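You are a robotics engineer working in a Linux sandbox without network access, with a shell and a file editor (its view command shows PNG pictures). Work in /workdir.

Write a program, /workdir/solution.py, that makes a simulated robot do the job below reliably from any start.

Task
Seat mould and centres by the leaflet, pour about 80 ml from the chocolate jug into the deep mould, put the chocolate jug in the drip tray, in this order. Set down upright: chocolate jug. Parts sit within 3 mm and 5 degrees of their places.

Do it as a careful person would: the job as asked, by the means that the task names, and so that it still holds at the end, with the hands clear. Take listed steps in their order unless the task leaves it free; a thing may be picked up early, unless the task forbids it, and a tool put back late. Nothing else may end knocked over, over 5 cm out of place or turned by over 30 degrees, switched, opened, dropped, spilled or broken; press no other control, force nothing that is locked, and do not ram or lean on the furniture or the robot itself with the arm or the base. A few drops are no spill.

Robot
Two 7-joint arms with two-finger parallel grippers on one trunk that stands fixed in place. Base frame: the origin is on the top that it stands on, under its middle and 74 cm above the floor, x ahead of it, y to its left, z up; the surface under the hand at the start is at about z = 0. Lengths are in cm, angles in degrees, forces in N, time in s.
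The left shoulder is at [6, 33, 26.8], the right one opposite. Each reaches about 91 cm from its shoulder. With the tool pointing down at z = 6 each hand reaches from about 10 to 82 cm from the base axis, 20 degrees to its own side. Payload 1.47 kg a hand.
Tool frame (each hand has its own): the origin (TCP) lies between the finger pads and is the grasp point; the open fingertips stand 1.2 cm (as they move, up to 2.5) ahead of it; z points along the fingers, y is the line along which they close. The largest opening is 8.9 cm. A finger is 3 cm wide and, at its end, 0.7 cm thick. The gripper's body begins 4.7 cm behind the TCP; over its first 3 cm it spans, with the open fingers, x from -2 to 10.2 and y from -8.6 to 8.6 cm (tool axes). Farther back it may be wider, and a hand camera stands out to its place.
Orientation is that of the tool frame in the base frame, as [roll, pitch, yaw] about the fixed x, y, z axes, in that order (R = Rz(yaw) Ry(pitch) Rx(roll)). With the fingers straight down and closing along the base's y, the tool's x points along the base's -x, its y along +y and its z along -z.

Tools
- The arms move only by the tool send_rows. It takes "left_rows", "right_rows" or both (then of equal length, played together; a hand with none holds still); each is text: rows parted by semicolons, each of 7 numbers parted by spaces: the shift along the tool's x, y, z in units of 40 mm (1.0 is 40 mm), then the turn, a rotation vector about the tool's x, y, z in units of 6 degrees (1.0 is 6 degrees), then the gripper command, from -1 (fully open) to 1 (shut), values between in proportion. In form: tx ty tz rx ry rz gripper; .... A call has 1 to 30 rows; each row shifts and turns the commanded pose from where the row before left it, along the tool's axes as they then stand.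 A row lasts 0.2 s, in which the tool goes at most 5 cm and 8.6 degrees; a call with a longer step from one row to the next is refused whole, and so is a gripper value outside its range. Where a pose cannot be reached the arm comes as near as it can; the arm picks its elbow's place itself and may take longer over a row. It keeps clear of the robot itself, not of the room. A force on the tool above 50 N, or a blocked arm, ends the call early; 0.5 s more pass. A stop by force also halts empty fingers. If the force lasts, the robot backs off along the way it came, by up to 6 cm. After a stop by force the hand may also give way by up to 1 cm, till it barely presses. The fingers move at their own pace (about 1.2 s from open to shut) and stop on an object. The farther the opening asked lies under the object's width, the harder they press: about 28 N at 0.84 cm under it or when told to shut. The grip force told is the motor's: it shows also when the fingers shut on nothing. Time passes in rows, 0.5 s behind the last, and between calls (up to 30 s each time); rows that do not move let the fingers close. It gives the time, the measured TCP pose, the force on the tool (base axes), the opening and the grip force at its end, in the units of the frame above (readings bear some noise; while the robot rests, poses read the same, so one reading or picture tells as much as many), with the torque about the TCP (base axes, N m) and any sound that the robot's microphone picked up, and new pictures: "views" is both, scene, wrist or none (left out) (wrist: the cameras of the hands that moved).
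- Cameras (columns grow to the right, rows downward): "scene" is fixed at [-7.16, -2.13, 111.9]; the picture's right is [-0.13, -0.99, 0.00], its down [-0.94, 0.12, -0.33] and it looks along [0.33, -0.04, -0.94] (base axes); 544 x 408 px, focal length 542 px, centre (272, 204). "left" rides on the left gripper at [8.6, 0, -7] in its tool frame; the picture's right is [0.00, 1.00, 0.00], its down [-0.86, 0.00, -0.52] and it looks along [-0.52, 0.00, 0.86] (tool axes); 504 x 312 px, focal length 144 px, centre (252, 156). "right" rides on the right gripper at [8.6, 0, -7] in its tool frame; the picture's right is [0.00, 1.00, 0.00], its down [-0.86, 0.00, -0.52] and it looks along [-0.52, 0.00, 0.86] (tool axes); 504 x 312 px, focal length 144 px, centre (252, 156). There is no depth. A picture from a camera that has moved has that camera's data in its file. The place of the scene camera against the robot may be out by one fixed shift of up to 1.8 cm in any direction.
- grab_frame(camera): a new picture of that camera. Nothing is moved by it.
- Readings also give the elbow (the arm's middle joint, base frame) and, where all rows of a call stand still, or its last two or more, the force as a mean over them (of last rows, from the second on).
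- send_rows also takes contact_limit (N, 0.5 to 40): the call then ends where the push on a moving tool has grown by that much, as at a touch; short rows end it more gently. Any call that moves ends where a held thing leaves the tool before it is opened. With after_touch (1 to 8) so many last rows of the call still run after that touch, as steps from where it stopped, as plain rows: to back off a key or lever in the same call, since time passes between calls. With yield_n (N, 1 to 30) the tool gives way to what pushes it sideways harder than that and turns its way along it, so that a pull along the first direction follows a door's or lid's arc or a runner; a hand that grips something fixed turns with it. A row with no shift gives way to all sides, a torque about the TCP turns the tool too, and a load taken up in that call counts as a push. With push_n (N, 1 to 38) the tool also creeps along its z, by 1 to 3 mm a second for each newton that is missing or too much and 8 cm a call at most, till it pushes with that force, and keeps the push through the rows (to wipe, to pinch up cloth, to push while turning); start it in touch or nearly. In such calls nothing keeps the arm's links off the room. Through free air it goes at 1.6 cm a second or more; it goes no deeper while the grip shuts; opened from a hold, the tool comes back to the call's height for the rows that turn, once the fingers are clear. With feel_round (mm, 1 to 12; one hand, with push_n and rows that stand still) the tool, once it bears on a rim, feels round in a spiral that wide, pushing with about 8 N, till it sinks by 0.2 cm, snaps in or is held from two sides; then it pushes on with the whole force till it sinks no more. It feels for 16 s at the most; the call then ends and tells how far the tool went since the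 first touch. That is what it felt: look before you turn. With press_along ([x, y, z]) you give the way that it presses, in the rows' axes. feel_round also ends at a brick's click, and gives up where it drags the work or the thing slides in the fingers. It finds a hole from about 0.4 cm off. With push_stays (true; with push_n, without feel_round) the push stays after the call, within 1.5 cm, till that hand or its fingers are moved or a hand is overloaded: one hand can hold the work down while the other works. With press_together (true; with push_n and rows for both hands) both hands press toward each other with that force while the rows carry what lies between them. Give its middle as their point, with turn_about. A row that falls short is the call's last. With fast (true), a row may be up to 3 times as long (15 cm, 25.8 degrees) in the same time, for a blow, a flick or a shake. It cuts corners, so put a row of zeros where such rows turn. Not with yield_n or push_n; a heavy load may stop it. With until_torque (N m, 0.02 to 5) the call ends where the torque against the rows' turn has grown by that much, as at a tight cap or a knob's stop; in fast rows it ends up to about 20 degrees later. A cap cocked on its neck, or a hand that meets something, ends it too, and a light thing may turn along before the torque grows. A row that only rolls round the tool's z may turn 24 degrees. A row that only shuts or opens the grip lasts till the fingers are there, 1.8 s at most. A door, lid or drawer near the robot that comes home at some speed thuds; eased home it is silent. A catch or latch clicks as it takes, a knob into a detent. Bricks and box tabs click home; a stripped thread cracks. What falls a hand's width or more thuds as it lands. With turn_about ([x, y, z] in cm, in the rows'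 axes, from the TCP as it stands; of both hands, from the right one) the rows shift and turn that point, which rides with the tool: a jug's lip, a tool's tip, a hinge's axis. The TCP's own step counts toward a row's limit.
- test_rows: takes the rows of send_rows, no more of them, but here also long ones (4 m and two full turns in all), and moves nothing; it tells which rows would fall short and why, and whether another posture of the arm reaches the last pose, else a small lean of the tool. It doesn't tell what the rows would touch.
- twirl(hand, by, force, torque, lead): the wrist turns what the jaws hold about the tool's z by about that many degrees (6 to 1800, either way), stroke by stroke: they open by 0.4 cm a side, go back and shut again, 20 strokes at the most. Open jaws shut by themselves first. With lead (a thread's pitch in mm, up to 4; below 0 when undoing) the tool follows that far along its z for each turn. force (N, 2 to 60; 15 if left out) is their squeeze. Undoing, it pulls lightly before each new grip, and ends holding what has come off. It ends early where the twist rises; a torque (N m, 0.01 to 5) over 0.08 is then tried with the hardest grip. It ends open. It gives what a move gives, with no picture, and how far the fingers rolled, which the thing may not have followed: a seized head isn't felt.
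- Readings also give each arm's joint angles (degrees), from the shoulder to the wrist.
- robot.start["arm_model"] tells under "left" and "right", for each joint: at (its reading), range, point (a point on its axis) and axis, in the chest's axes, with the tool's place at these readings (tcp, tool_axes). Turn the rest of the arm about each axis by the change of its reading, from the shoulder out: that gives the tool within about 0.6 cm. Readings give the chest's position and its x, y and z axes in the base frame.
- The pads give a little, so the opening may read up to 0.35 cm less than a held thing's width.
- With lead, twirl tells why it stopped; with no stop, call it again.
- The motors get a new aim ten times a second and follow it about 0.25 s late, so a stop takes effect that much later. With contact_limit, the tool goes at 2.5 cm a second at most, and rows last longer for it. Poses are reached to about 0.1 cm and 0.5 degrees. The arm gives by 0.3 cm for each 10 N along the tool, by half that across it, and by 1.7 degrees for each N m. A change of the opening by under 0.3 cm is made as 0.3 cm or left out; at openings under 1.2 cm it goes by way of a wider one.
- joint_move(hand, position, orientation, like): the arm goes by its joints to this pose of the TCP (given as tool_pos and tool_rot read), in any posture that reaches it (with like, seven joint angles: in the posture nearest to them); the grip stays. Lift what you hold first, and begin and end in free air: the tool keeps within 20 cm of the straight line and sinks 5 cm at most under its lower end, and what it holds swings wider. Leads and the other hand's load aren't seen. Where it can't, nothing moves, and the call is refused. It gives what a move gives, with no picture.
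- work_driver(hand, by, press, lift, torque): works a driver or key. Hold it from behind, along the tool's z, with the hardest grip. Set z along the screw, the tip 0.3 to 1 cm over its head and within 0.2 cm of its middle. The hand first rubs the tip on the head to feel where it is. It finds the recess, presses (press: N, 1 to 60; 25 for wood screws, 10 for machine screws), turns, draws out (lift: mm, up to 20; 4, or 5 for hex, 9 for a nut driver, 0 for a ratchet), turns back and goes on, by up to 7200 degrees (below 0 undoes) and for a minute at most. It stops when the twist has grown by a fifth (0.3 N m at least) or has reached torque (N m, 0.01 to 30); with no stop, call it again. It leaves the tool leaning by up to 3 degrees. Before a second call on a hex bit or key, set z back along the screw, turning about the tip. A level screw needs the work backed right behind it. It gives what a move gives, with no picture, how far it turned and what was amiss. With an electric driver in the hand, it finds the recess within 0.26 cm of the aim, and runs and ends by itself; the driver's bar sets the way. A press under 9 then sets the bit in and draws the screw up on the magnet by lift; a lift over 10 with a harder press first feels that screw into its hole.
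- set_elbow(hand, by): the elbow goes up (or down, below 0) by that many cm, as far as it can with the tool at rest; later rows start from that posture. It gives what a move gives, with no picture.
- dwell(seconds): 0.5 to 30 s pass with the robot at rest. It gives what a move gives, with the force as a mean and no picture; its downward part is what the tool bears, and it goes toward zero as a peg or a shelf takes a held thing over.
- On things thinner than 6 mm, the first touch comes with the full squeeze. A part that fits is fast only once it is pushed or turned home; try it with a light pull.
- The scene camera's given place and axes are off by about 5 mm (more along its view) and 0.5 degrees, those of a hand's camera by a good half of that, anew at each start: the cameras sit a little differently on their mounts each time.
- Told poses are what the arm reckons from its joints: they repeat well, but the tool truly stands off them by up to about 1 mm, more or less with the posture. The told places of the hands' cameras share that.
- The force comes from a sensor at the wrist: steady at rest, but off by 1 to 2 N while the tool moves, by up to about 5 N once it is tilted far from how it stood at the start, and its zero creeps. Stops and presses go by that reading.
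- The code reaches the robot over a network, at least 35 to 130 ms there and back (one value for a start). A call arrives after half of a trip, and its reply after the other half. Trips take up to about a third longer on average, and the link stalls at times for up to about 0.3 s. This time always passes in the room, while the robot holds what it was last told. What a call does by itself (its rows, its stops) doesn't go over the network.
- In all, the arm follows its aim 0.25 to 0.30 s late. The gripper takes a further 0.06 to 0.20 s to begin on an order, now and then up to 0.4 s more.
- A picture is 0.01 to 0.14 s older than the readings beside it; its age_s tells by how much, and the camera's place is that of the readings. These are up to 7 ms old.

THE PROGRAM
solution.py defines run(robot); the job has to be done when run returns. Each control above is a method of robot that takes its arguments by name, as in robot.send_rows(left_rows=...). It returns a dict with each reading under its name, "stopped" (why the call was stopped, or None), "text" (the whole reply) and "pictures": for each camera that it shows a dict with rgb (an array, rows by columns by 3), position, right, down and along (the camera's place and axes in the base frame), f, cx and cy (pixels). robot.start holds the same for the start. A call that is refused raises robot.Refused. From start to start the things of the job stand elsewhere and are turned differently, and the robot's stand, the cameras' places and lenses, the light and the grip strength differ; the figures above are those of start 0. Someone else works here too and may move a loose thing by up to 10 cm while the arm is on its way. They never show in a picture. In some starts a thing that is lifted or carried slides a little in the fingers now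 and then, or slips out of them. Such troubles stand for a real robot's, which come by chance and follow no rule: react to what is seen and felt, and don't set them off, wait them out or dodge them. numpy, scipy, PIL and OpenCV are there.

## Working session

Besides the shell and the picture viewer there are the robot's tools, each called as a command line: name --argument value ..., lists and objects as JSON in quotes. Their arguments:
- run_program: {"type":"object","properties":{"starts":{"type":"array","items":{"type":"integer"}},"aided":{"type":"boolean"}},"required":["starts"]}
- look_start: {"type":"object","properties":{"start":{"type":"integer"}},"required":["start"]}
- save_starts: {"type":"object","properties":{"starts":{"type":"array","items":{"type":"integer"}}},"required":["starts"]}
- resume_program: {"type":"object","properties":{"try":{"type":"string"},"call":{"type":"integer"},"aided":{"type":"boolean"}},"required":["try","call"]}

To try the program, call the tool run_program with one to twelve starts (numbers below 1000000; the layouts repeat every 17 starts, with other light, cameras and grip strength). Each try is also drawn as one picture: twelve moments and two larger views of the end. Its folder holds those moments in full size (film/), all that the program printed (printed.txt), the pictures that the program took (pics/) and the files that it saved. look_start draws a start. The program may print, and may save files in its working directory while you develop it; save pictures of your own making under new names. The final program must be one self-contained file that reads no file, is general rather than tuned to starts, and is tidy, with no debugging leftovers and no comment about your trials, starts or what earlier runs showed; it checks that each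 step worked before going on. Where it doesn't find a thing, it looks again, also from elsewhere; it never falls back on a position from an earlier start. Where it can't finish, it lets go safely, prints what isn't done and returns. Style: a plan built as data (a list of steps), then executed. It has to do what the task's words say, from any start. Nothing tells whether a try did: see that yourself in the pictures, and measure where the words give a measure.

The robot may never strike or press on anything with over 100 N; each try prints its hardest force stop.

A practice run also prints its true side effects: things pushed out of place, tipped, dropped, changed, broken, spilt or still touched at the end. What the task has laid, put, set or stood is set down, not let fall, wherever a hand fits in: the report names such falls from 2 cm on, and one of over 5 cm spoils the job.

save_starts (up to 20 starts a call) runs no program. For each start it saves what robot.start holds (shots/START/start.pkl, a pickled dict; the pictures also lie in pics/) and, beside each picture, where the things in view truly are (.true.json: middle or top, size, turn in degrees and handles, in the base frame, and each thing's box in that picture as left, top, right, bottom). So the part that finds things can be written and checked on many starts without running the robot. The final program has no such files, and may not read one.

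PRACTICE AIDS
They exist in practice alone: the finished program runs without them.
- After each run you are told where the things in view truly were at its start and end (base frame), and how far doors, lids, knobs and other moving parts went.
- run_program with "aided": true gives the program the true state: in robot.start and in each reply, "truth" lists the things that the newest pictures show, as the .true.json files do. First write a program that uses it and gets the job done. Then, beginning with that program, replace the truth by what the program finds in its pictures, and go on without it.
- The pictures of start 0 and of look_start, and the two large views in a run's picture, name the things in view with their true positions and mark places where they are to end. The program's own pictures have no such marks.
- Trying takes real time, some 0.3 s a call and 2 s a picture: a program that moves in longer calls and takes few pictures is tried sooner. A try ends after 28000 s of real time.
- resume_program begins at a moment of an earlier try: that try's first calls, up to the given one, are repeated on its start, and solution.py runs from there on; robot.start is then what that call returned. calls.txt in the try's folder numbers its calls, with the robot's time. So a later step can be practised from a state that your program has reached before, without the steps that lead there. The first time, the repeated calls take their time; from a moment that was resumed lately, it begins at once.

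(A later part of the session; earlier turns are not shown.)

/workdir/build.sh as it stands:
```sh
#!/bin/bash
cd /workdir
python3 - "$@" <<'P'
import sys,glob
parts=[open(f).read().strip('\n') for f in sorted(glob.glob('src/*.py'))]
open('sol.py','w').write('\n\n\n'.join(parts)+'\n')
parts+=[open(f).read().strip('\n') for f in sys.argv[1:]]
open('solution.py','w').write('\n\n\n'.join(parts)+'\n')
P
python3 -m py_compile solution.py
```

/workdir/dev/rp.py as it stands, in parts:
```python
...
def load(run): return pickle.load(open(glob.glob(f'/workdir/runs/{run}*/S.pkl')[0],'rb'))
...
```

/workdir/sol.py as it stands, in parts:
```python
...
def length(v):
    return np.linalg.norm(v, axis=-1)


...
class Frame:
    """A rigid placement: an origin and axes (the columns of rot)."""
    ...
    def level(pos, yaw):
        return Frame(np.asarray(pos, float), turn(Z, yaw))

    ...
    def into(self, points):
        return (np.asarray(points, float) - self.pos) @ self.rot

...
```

```bash
cd /workdir; cat src/62_centres.py
```

```text
# ---------------------------------------------------------------- the centres

PINCHES = {"marshmallow": 1.97, "marzipan": 1.93, "biscuit": 1.92}  # openings that hold a centre and leave no dent
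RELEASE = 2.7  # an opening that just frees a centre
TIPS = fingertip(2.0)
HELD_STANDING = np.array([0.0, 0.0, TIPS + 0.3])  # held by its top, so that the fingers stay above the dividers
SEAT_TOLERANCE = 0.16


def seat_miss(bench, centre, cavity):
    """How far a centre is from its place; infinite unless it stands."""
    miss = length(bench["mould"].frame.into(centre.frame.pos) - seat(cavity))
    return miss if centre.frame.tilt < 3 else np.inf


def deliveries(bench, centre, cavity):
    """Ways of taking a standing centre straight to its cavity."""
    mould = bench["mould"]
    for arm in bench.arms:
        goals = []
        for turned in (90, 270, 0, 180):
            goal = pose_with(HELD_STANDING, mould.frame.out(seat(cavity)), mould.frame.yaw + turned)
            toil = arm.toil(goal, RELEASE, (centre, mould, bench["carrier"])) + 2.0 * (turned % 180 == 0)
            goals.append((toil, arm.twist(goal), turned))
        for turned in range(0, 360, 15) if min(goals)[0] < np.inf else ():
            grip = pose_with(HELD_STANDING, centre.frame.pos, mould.frame.yaw + turned)
            onward, seat_turned = min((toil + abs(twist - arm.twist(grip)) / 200, way) for toil, twist, way in goals)
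            toil = arm.toil(grip, RELEASE, (centre,))
            yield toil + onward + 0.4 * (arm is not bench.active), arm, grip, seat_turned


def pinch(bench, arm, centre):
    """Closes the fingers on a centre no farther than it takes to hold it."""
    for opening in np.arange(PINCHES[centre.name], 1.66, -0.05):
        arm.grip(opening)
        bench.dwell(0.5)
        if arm.squeeze() > 0.42:
            middle = arm.frame.out(arm.frame.into(centre.frame.pos) * (1, 0, 1))
            centre.frame = replace(centre.frame, pos=middle)
            arm.take(centre)
            return
        arm.grip(RELEASE)
    raise Setback(f"the {centre.name} centre is not between the fingers")


def pick_centre(bench, arm, centre, grip):
    """Grips a centre, looking before and after, and lifts it."""
    wide = OPENINGS[centre.name]
    arm.grip(wide if arm.room(frames_of([grip, grip.raised(1.5)]), wide, (centre,)) > 0.3 else RELEASE)
    arm.go(grip.raised(HOVER), [grip])
    found = bench.refit(centre, [arm.look()])
    shift = found.frame.pos - centre.frame.pos
    if found.support < 0.5 or length(shift) > 0.5:
        raise Setback(f"the {centre.name} centre is no longer where it was")
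    centre.frame = found.frame
    if arm.feel(grip.moved(shift), 3.0):
        raise Setback(f"a finger met something by the {centre.name} centre")
    see_centre_in_hand(bench, arm, centre)
    pinch(bench, arm, centre)
    lift(arm)


def see_centre_in_hand(bench, arm, centre):
    """Checks that a centre is between the fingers where it is thought to be, and returns the view."""
    view = arm.look()
    found = bench.refit(centre, [view])
    if found.support < 0.25 or abs((found.frame.pos - centre.frame.pos) @ arm.frame.rot[:, 0]) > 0.35:
        raise Setback(f"the {centre.name} centre is not where it should be between the fingers")
    return view


def deliver(bench, centre, cavity, arm, grip, turned):
    """Sets a standing centre into its cavity and measures where it stands there."""
    mould = bench["mould"]

    def goal():
        return pose_with(arm.hold.pos, mould.frame.out(seat(cavity)), mould.frame.yaw + turned)

    pick_centre(bench, arm, centre, grip)
    bring(arm, goal())
    check_mould(bench, see_centre_in_hand(bench, arm, centre))
    if arm.feel(goal().raised(0.35), 3.0, 1.2):
        raise Setback(f"the {centre.name} centre met something above its cavity")
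    arm.settle(goal().raised(0.35))
    lower(arm, goal(), 3.0)
    arm.let_go(RELEASE)
    arm.rise(HOVER, GENTLE)
    view = arm.look()
    check_mould(bench, view)
    centre.frame = Frame.level(at_height(centre.frame.pos, mould.frame.out(seat(cavity))[2]), 0)
    found = bench.refit(centre, [view])
    if found.support < 0.55:
        raise Setback(f"the {centre.name} centre does not stand in its cavity")
    centre.frame = found.frame


def check_mould(bench, view):
    bench.mould_in_doubt = True
    bench.check_place("mould", view, reaches=(4, 2))
    bench.mould_in_doubt = False


def restaging_grips(centre):
    """Grips (cost, pose, pitch) after which a centre, set down at that pitch, stands or else lies as before."""
    axis, lean = centre.frame.rot[:, 2], centre.frame.tilt

    def grip(heading, pitch, depth, slide=0.0):
        return pose_with((slide, 0, TIPS - depth), centre.frame.pos, heading, pitch)

    if lean < 60:
        for heading in range(0, 360, 15) if lean < 3 else (bearing(axis), bearing(axis) + 180):
            righting = np.degrees(np.arctan2(axis @ toward(heading), axis[2]))
            for pitch, depth in itertools.product((0, -12, 12, -24, 24, 36), (0.2, -0.3)):
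                yield abs(pitch) / 30 - depth, grip(heading, pitch, depth), np.clip(pitch + righting, -20, 60)
    if lean >= 60:
        for heading in (bearing(axis), bearing(axis) + 180):
            rise = wrap(np.degrees(np.arctan2(axis[2], axis @ toward(heading))), 180)
            for pitch, depth in ((-10, 0.55), (-10, 0.35), (0, 0.55)):
                upright = pitch + 90 - rise
                if upright < 92:
                    yield upright / 90 - depth, grip(heading, pitch, depth, -0.6), min(upright, 66)
    if lean >= 3:
        for turned, pitch, depth in itertools.product(range(0, 360, 90), (0, -15, 15), (0.5, 0.0, -0.35)):
            if turned % 180 or depth > 0 or lean < 60:
                yield 5 + abs(pitch) / 20 - depth, grip(bearing(axis) + turned, pitch, depth), pitch


def restage(bench, centre):
    """Moves a centre that cannot be delivered as it is to a free place, and stands it up if the grip allows."""
    ways = [(cost + arm.toil(grip, RELEASE, (centre,)), arm, grip, pitch)
            for cost, grip, pitch in restaging_grips(centre) for arm in bench.arms]
    for _ in range(12):
        way = bench.choose(ways)
        if not way:
            break
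        arm, grip, pitch = way
        hold = grip.frame.inverse() @ centre.frame
        goals = resting_poses(bench, arm, centre, hold, pitch, 4.5, (0, 25, -25))
        if goals:
            pick_centre(bench, arm, centre, grip)
            set_down(arm, handiest(bench, arm, goals))
            return
        ways = [way for way in ways if way[1] is not arm or way[3] != pitch]
    raise Setback(f"the {centre.name} centre cannot be gripped where it is")


def seat_centre(bench, kind, cavity):
    if bench.mould_in_doubt:
        refind_mould(bench)
    centre = bench.loose_centre(kind)
    bench.study(centre)
    for _ in range(6):
        way = centre.frame.tilt < 3 and bench.choose(deliveries(bench, centre, cavity))
        if way:
            deliver(bench, centre, cavity, *way)
        else:
            restage(bench, centre)
            bench.study(centre)
        if seat_miss(bench, centre, cavity) < SEAT_TOLERANCE:
            bench.seated[cavity] = centre
            return
    raise Setback(f"the {kind} centre does not come to stand in its place")


def refind_mould(bench):
    """Finds the mould anew, with the centres that are in it."""
    mould = bench["mould"]
    view = bench.locate("mould")
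    if not (mould_is_seated(bench, view) or mould_is_seated(bench, bench.locate("carrier", 26))):
        seat_mould(bench)
    for cavity, centre in bench.seated.items():
        centre.frame = Frame.level(mould.frame.out(seat(cavity)), 0)
    bench.mould_in_doubt = False


def check_centres(bench):
    """Looks at the filled mould from two sides and seats again any centre that has left its place."""
    refind_mould(bench)
    mould = bench["mould"]
    views = [bench.observe(mould.frame.pos + 2 * Z, 18, mould.frame.yaw + turned, 25) for turned in (90, 270)]
    if not bench.measure(mould, views):
        raise Setback("the mould cannot be made out")
    astray = []
    for cavity, kind in bench.recipe:
        centre = bench.seated.get(cavity)
        found = centre and bench.refit(centre, views)
        if found and found.support > 0.5:
            centre.frame = found.frame
        if not found or found.support <= 0.5 or seat_miss(bench, centre, cavity) > SEAT_TOLERANCE + 0.07:
            astray.append((cavity, kind))
    for cavity, kind in astray:
        bench.seated.pop(cavity, None)
        seat_centre(bench, kind, cavity)
    if astray:
        raise Setback("some centres had to be seated again")
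```

```bash
cd /workdir && ./py - <<'E'
from rp import *
G=np.array([[x,y,0] for x in(-6.9,-2.3,2.3,6.9) for y in(-3.6,0,3.6)])
rows=[]
for d in sorted(glob.glob('/workdir/runs/0[45]*_start*')):
    if not os.path.exists(d+'/S.pkl'): continue
    try: S=pickle.load(open(d+'/S.pkl','rb'))
    except Exception: continue
    best=None
    for s in S:
        T=s.get('truth') or []; m=[t for t in T if t['name']=='deep mould']; P=[t for t in T if t['name'].endswith('centre')]
        if m and len(P)==12 and 'check_centres' in s['tag']: best=m[0],P,s
    if not best: continue
    m,P,s=best; M=Frame.level(np.array(m['centre']),m['yaw']); X_=np.array([p['centre'] for p in P])
    L=M.into(X_)*(1,1,0); E=L-G[length(L[:,None]-G).argmin(1)]
    mm=[t for t in s['things'] if t[0]=='mould'][0]
    mean=(M.rot@E.mean(0))[:2]
    print(d.split('/')[-1],s['hand'],'mould',M.pos[:2],'mean off(base)',mean,f'scatter {E.std(0)[:2]} max {length(E).max():.2f}','mould est-true',(mm[1]-M.pos))
    rows.append((*mean,*E.std(0)[:2],length(E).max()))
rows=np.array(rows); print(len(rows),rows.mean(0),rows.std(0))
print(best[0],best[1][0])
E
```

```text
040_start306 left mould [20.6 -8.3] mean off(base) [0.02 0.  ] scatter [0.09 0.07] max 0.17 mould est-true [ 0.01  0.05 -0.95]
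040_start311 right mould [ 48.  -14.9] mean off(base) [ 0.07 -0.02] scatter [0.09 0.1 ] max 0.22 mould est-true [ 0.04 -0.09 -0.95]
040_start314 right mould [50.8 -1.1] mean off(base) [ 0.   -0.09] scatter [0.05 0.05] max 0.19 mould est-true [ 0.02 -0.05 -0.95]
041_start341 left mould [27.9 -8.6] mean off(base) [0.03 0.04] scatter [0.09 0.06] max 0.25 mould est-true [ 0.11  0.07 -0.95]
041_start342 left mould [27.8  4.8] mean off(base) [ 0.05 -0.02] scatter [0.07 0.11] max 0.21 mould est-true [ 0.06 -0.04 -0.95]
041_start347 left mould [32.6 -0.6] mean off(base) [ 0.06 -0.01] scatter [0.05 0.06] max 0.19 mould est-true [ 0.06 -0.01 -0.95]
041_start349 left mould [28.1  4.3] mean off(base) [-0.04 -0.03] scatter [0.09 0.09] max 0.25 mould est-true [-0.15  0.1  -0.95]
041_start350 left mould [30.3  7.7] mean off(base) [-0.01  0.06] scatter [0.05 0.06] max 0.18 mould est-true [-0.09  0.03 -0.95]
041_start354 left mould [26.2 -2.3] mean off(base) [-0.06  0.04] scatter [0.05 0.06] max 0.17 mould est-true [-0.13  0.14 -0.95]
041_start355 left mould [21.8 -6.9] mean off(base) [0.07 0.03] scatter [0.09 0.05] max 0.21 mould est-true [ 0.05 -0.13 -0.95]
041_start356 left mould [28.  -4.1] mean off(base) [ 0.02 -0.03] scatter [0.04 0.07] max 0.23 mould est-true [-0.01  0.03 -0.95]
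045_start343 left mould [29.5 -1.2] mean off(base) [-0.04  0.02] scatter [0.08 0.06] max 0.20 mould est-true [-0.12  0.09 -0.95]
045_start344 left mould [41.8  2.6] mean off(base) [0.02 0.  ] scatter [0.08 0.05] max 0.16 mould est-true [-0.07  0.01 -0.95]
045_start345 right mould [ 48.1 -14.8] mean off(base) [-0.   -0.01] scatter [0.07 0.06] max 0.16 mould est-true [-0.04 -0.02 -0.95]
045_start346 left mould [25.7 -9.4] mean off(base) [-0.06 -0.05] scatter [0.05 0.09] max 0.20 mould est-true [-0.03 -0.1  -0.95]
045_start350 left mould [30.3  7.8] mean off(base) [-0.03  0.03] scatter [0.06 0.05] max 0.14 mould est-true [-0.12  0.01 -0.95]
045_start356 left mould [28.1 -4. ] mean off(base) [-0.   -0.07] scatter [0.06 0.09] max 0.24 mould est-true [-0.05 -0.02 -0.95]
048_start348 right mould [50.9 -1.1] mean off(base) [-0.01 -0.02] scatter [0.09 0.07] max 0.17 mould est-true [-0.06 -0.03 -0.95]
048_start351 right mould [20.7  3.4] mean off(base) [-0.03 -0.03] scatter [0.07 0.04] max 0.19 mould est-true [-0.01 -0.04 -0.95]
048_start352 left mould [35.7  7.8] mean off(base) [-0.    0.03] scatter [0.05 0.06] max 0.18 mould est-true [ 0.02  0.02 -0.95]
048_start353 left mould [41.1  8.4] mean off(base) [ 0.04 -0.01] scatter [0.08 0.04] max 0.17 mould est-true [ 0.01 -0.03 -0.95]
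048_start357 left mould [20.7 -8.2] mean off(base) [ 0.03 -0.02] scatter [0.08 0.05] max 0.17 mould est-true [-0.    0.05 -0.95]
048_start362 right mould [ 48.1 -14.9] mean off(base) [-0.05  0.05] scatter [0.06 0.06] max 0.21 mould est-true [ 0.04  0.06 -0.95]
048_start365 right mould [50.8 -1.1] mean off(base) [-0.02 -0.03] scatter [0.08 0.06] max 0.15 mould est-true [ 0.01 -0.05 -0.95]
049_start5001 left mould [29.5 -1.2] mean off(base) [0.02 0.08] scatter [0.05 0.06] max 0.20 mould est-true [-0.1   0.18 -0.95]
049_start5002 left mould [41.9  2.7] mean off(base) [-0.06  0.02] scatter [0.04 0.05] max 0.15 mould est-true [ 0.05 -0.01 -0.95]
049_start5003 right mould [ 48.  -14.8] mean off(base) [-0.03  0.  ] scatter [0.1  0.05] max 0.20 mould est-true [-0.11 -0.01 -0.95]
049_start5004 left mould [25.6 -9.4] mean off(base) [-0.01 -0.03] scatter [0.08 0.08] max 0.17 mould est-true [ 0.01 -0.   -0.95]
049_start5005 left mould [32.6 -0.6] mean off(base) [0.07 0.05] scatter [0.06 0.07] max 0.20 mould est-true [ 0.12  0.05 -0.95]
049_start5006 right mould [50.8 -1.1] mean off(base) [0.08 0.02] scatter [0.06 0.08] max 0.17 mould est-true [ 0.2   0.1  -0.95]
049_start5007 left mould [28.2  4.2] mean off(base) [-0.03 -0.05] scatter [0.06 0.08] max 0.20 mould est-true [ 0.    0.04 -0.95]
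049_start5008 left mould [30.2  7.7] mean off(base) [0.03 0.05] scatter [0.04 0.05] max 0.18 mould est-true [ 0.06  0.06 -0.95]
049_start5009 right mould [20.7  3.3] mean off(base) [0.04 0.03] scatter [0.06 0.04] max 0.17 mould est-true [ 0.02  0.   -0.95]
049_start5010 left mould [35.7  7.9] mean off(base) [ 0.12 -0.  ] scatter [0.06 0.08] max 0.23 mould est-true [ 0.13 -0.06 -0.95]
051_start5014 left mould [28.  -3.9] mean off(base) [-0.03 -0.06] scatter [0.07 0.06] max 0.20 mould est-true [-0.07 -0.01 -0.95]
051_start5017 left mould [28.   4.8] mean off(base) [-0.03 -0.04] scatter [0.09 0.08] max 0.26 mould est-true [-0.04  0.02 -0.95]
058_start7002 left mould [21.9 -6.7] mean off(base) [0.   0.02] scatter [0.08 0.09] max 0.17 mould est-true [-0.13  0.11 -0.95]
058_start7003 left mould [28.  -4.1] mean off(base) [-0.06  0.01] scatter [0.06 0.07] max 0.14 mould est-true [-0.08  0.04 -0.95]
058_start7007 left mould [29.6 -1.2] mean off(base) [-0.    0.02] scatter [0.06 0.04] max 0.12 mould est-true [-0.05  0.04 -0.95]
058_start7026 right mould [ 48.1 -14.8] mean off(base) [0.15 0.03] scatter [0.07 0.11] max 0.28 mould est-true [ 0.11  0.01 -0.95]
058_start7029 right mould [50.8 -1.1] mean off(base) [0.05 0.04] scatter [0.09 0.07] max 0.26 mould est-true [-0.06  0.12 -0.95]
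058_start7068 right mould [41.2  8.4] mean off(base) [-0.03  0.05] scatter [0.09 0.06] max 0.19 mould est-true [ 0.05 -0.01 -0.95]
058_start7094 right mould [ 48.  -14.8] mean off(base) [0.06 0.04] scatter [0.07 0.07] max 0.23 mould est-true [ 0.06  0.12 -0.95]
058_start7098 left mould [28.1  4.2] mean off(base) [-0.   -0.03] scatter [0.05 0.07] max 0.15 mould est-true [ 0.04 -0.08 -0.95]
058_start7113 left mould [32.5 -0.6] mean off(base) [0.01 0.03] scatter [0.04 0.09] max 0.19 mould est-true [ 0.06  0.   -0.95]
059_start7000 left mould [41.2  8.4] mean off(base) [ 0.05 -0.12] scatter [0.05 0.06] max 0.21 mould est-true [ 0.16 -0.16 -0.95]
059_start7043 right mould [ 48.  -14.8] mean off(base) [0.07 0.03] scatter [0.06 0.08] max 0.16 mould est-true [ 0.01 -0.03 -0.95]
059_start7046 right mould [50.9 -1.1] mean off(base) [0.02 0.02] scatter [0.05 0.05] max 0.19 mould est-true [ 0.03  0.05 -0.95]
059_start7080 right mould [50.9 -1.2] mean off(base) [ 0.02 -0.02] scatter [0.04 0.07] max 0.16 mould est-true [ 0.15 -0.1  -0.95]
059_start7084 left mould [35.7  7.9] mean off(base) [-0.01 -0.06] scatter [0.06 0.07] max 0.20 mould est-true [-0.07 -0.02 -0.95]
059_start7095 left mould [25.5 -9.4] mean off(base) [0.02 0.06] scatter [0.06 0.03] max 0.14 mould est-true [-0.06  0.07 -0.95]
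059_start7119 left mould [41.2  8.5] mean off(base) [-0.01  0.07] scatter [0.05 0.06] max 0.17 mould est-true [ 0.01  0.08 -0.95]
52 [0.01 0.   0.07 0.07 0.19] [0.05 0.04 0.02 0.02 0.03]
{'name': 'deep mould', 'centre': [41.2, 8.5, 1.5], 'size': [23.8, 12.0, 1.9], 'yaw': -88.0, 'tilt': 0, 'foot_top_z': [0.5, 2.4]} {'name': 'marshmallow centre', 'centre': [45.0, 1.9, 1.9], 'size': [2.1, 2.0, 2.0], 'yaw': -159.0, 'tilt': 0, 'foot_top_z': [0.9, 2.9]}
```

```bash
cd /workdir && cat src/00_head.py src/60_mould.py; ./build.sh; awk 'length>120' solution.py | wc -l; wc -l solution.py; grep -n -i -E "start [0-9]|trial|run [0-9]|debug|pickle|open\(|truth|layout" solution.py; python3 -m pyflakes solution.py 2>&1 | head
```

```text
"""Makes a batch of chocolates with a two-armed robot.

The mould and the centres are seated as the leaflet shows, chocolate is poured
over them, and the jug is stood in the drip tray. Everything is found with the
hand cameras. Lengths are in cm, angles in degrees, forces in N, volumes in ml.
"""

import itertools
from collections import Counter
from contextlib import suppress
from copy import copy
from dataclasses import dataclass, replace
from functools import cached_property

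import cv2
import numpy as np
from scipy.ndimage import map_coordinates
from scipy.optimize import brentq, least_squares
from scipy.spatial.transform import Rotation


class Setback(Exception):
    """An attempt did not work out."""


class Blocked(Setback):
    """An arm cannot make a move."""
# ---------------------------------------------------------------- the mould


def mould_grip(mould, turned, pitch):
    """Astride the two long dividers, just short of the middle, with the fingertips on the cavities' floor."""
    heading, slant = mould.yaw + turned, np.radians(pitch)
    height = CAVITY.low + 0.55 * np.cos(slant) + FINGER_WIDTH / 2 * np.sin(slant)
    place = mould.out(height * Z - 2.15 * toward(turned))
    return pose_with((0, 0, fingertip(OPENINGS["mould"]) - 0.55), place, heading, pitch)


def mould_seat(bench, turned):
    return bench["carrier"].frame @ SEATED @ Frame.level(np.zeros(3), turned)


def mould_is_seated(bench, view):
    mould = bench["mould"]
    if not bench.measure(bench["carrier"], [view]):
        return False
    off = mould_seat(bench, 0).inverse() @ mould.frame
    if apart(off.pos, (0, 0)) > 0.22 or abs(off.pos[2]) > 0.35 or abs(wrap(off.yaw, 180)) > 2 or off.tilt > 2:
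        return False
    mould.frame = Frame.level(at_height(mould.frame.pos, CARRIER.high), mould.frame.yaw)
    return True


def mould_ways(bench):
    mould = bench["mould"]
    touching = (mould, bench["carrier"], bench["rest"], TABLE)
    for arm, turned, pitch in itertools.product(bench.arms, (0, 180), (0, 10, 20)):
        grip = mould_grip(mould.frame, turned, pitch)
        toil = arm.toil(grip, OPENINGS["mould"], touching) + pitch / 12
        for seat_turned in (0, 180) if toil < np.inf else ():
            goal = mould_grip(mould_seat(bench, seat_turned), turned, pitch)
            twisting = abs(arm.twist(goal) - arm.twist(grip)) / 100
            yield toil + arm.toil(goal, OPENINGS["mould"], touching) + twisting, arm, grip, turned, seat_turned


def measure_hold(bench, arm):
    """Looks how the mould sits in the hand."""
    if not bench.measure(arm.held, [arm.look()], FREE, (14, 8, 5, 3, 2)):
        raise Setback("the mould does not sit in the hand as it should")
    arm.take(arm.held)


def seat_mould(bench):
    mould = bench["mould"]
    if mould_is_seated(bench, bench.locate("mould")):
        return
    bench.locate("carrier", 26)
    way = bench.choose(mould_ways(bench))
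    if not way:
        raise Setback("the mould is out of reach")
    arm, grip, turned, seat_turned = way
    arm.grip(OPENINGS["mould"])
    arm.go(grip.raised(HOVER + 1), [grip])
    bench.check_place("mould", arm.look())
    grip = mould_grip(mould.frame, turned, grip.pitch)
    if not arm.feel(grip.raised(-0.5), 3.0, 2.4) or arm.frame.pos[2] > grip.pos[2] + 0.5:
        raise Setback("the fingers did not find the cavities' floor")
    arm.rise(0.22, CREEP)
    arm.grip(0.0)
    arm.take(mould)
    lift(arm)
    measure_hold(bench, arm)

    seat_frame = mould_seat(bench, seat_turned)
    bring(arm, holding_at(seat_frame, arm.hold))
    measure_hold(bench, arm)
    lower(arm, holding_at(seat_frame, arm.hold), 7.0, 1.1)
    arm.let_go(OPENINGS["mould"])
    arm.rise(HOVER, GENTLE)
    if not mould_is_seated(bench, bench.locate("mould")):
        raise Setback("the mould does not sit squarely on the carrier")
0
2432 solution.py
python3.13: No module named pyflakes
```

```bash
cd /workdir && ./build.sh && cp solution.py final_060.py; tail -5 solution.py
```

```text
    bench = Bench(robot)
    undone = execute(bench, preparation(bench))
    undone = undone + job(bench) if undone else execute(bench, job(bench))
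    undone += execute(bench, [Step("take the hands clear", clear_hands)])
    print("Not done: " + "; ".join(step.text for step in undone) if undone else "All done.")
```

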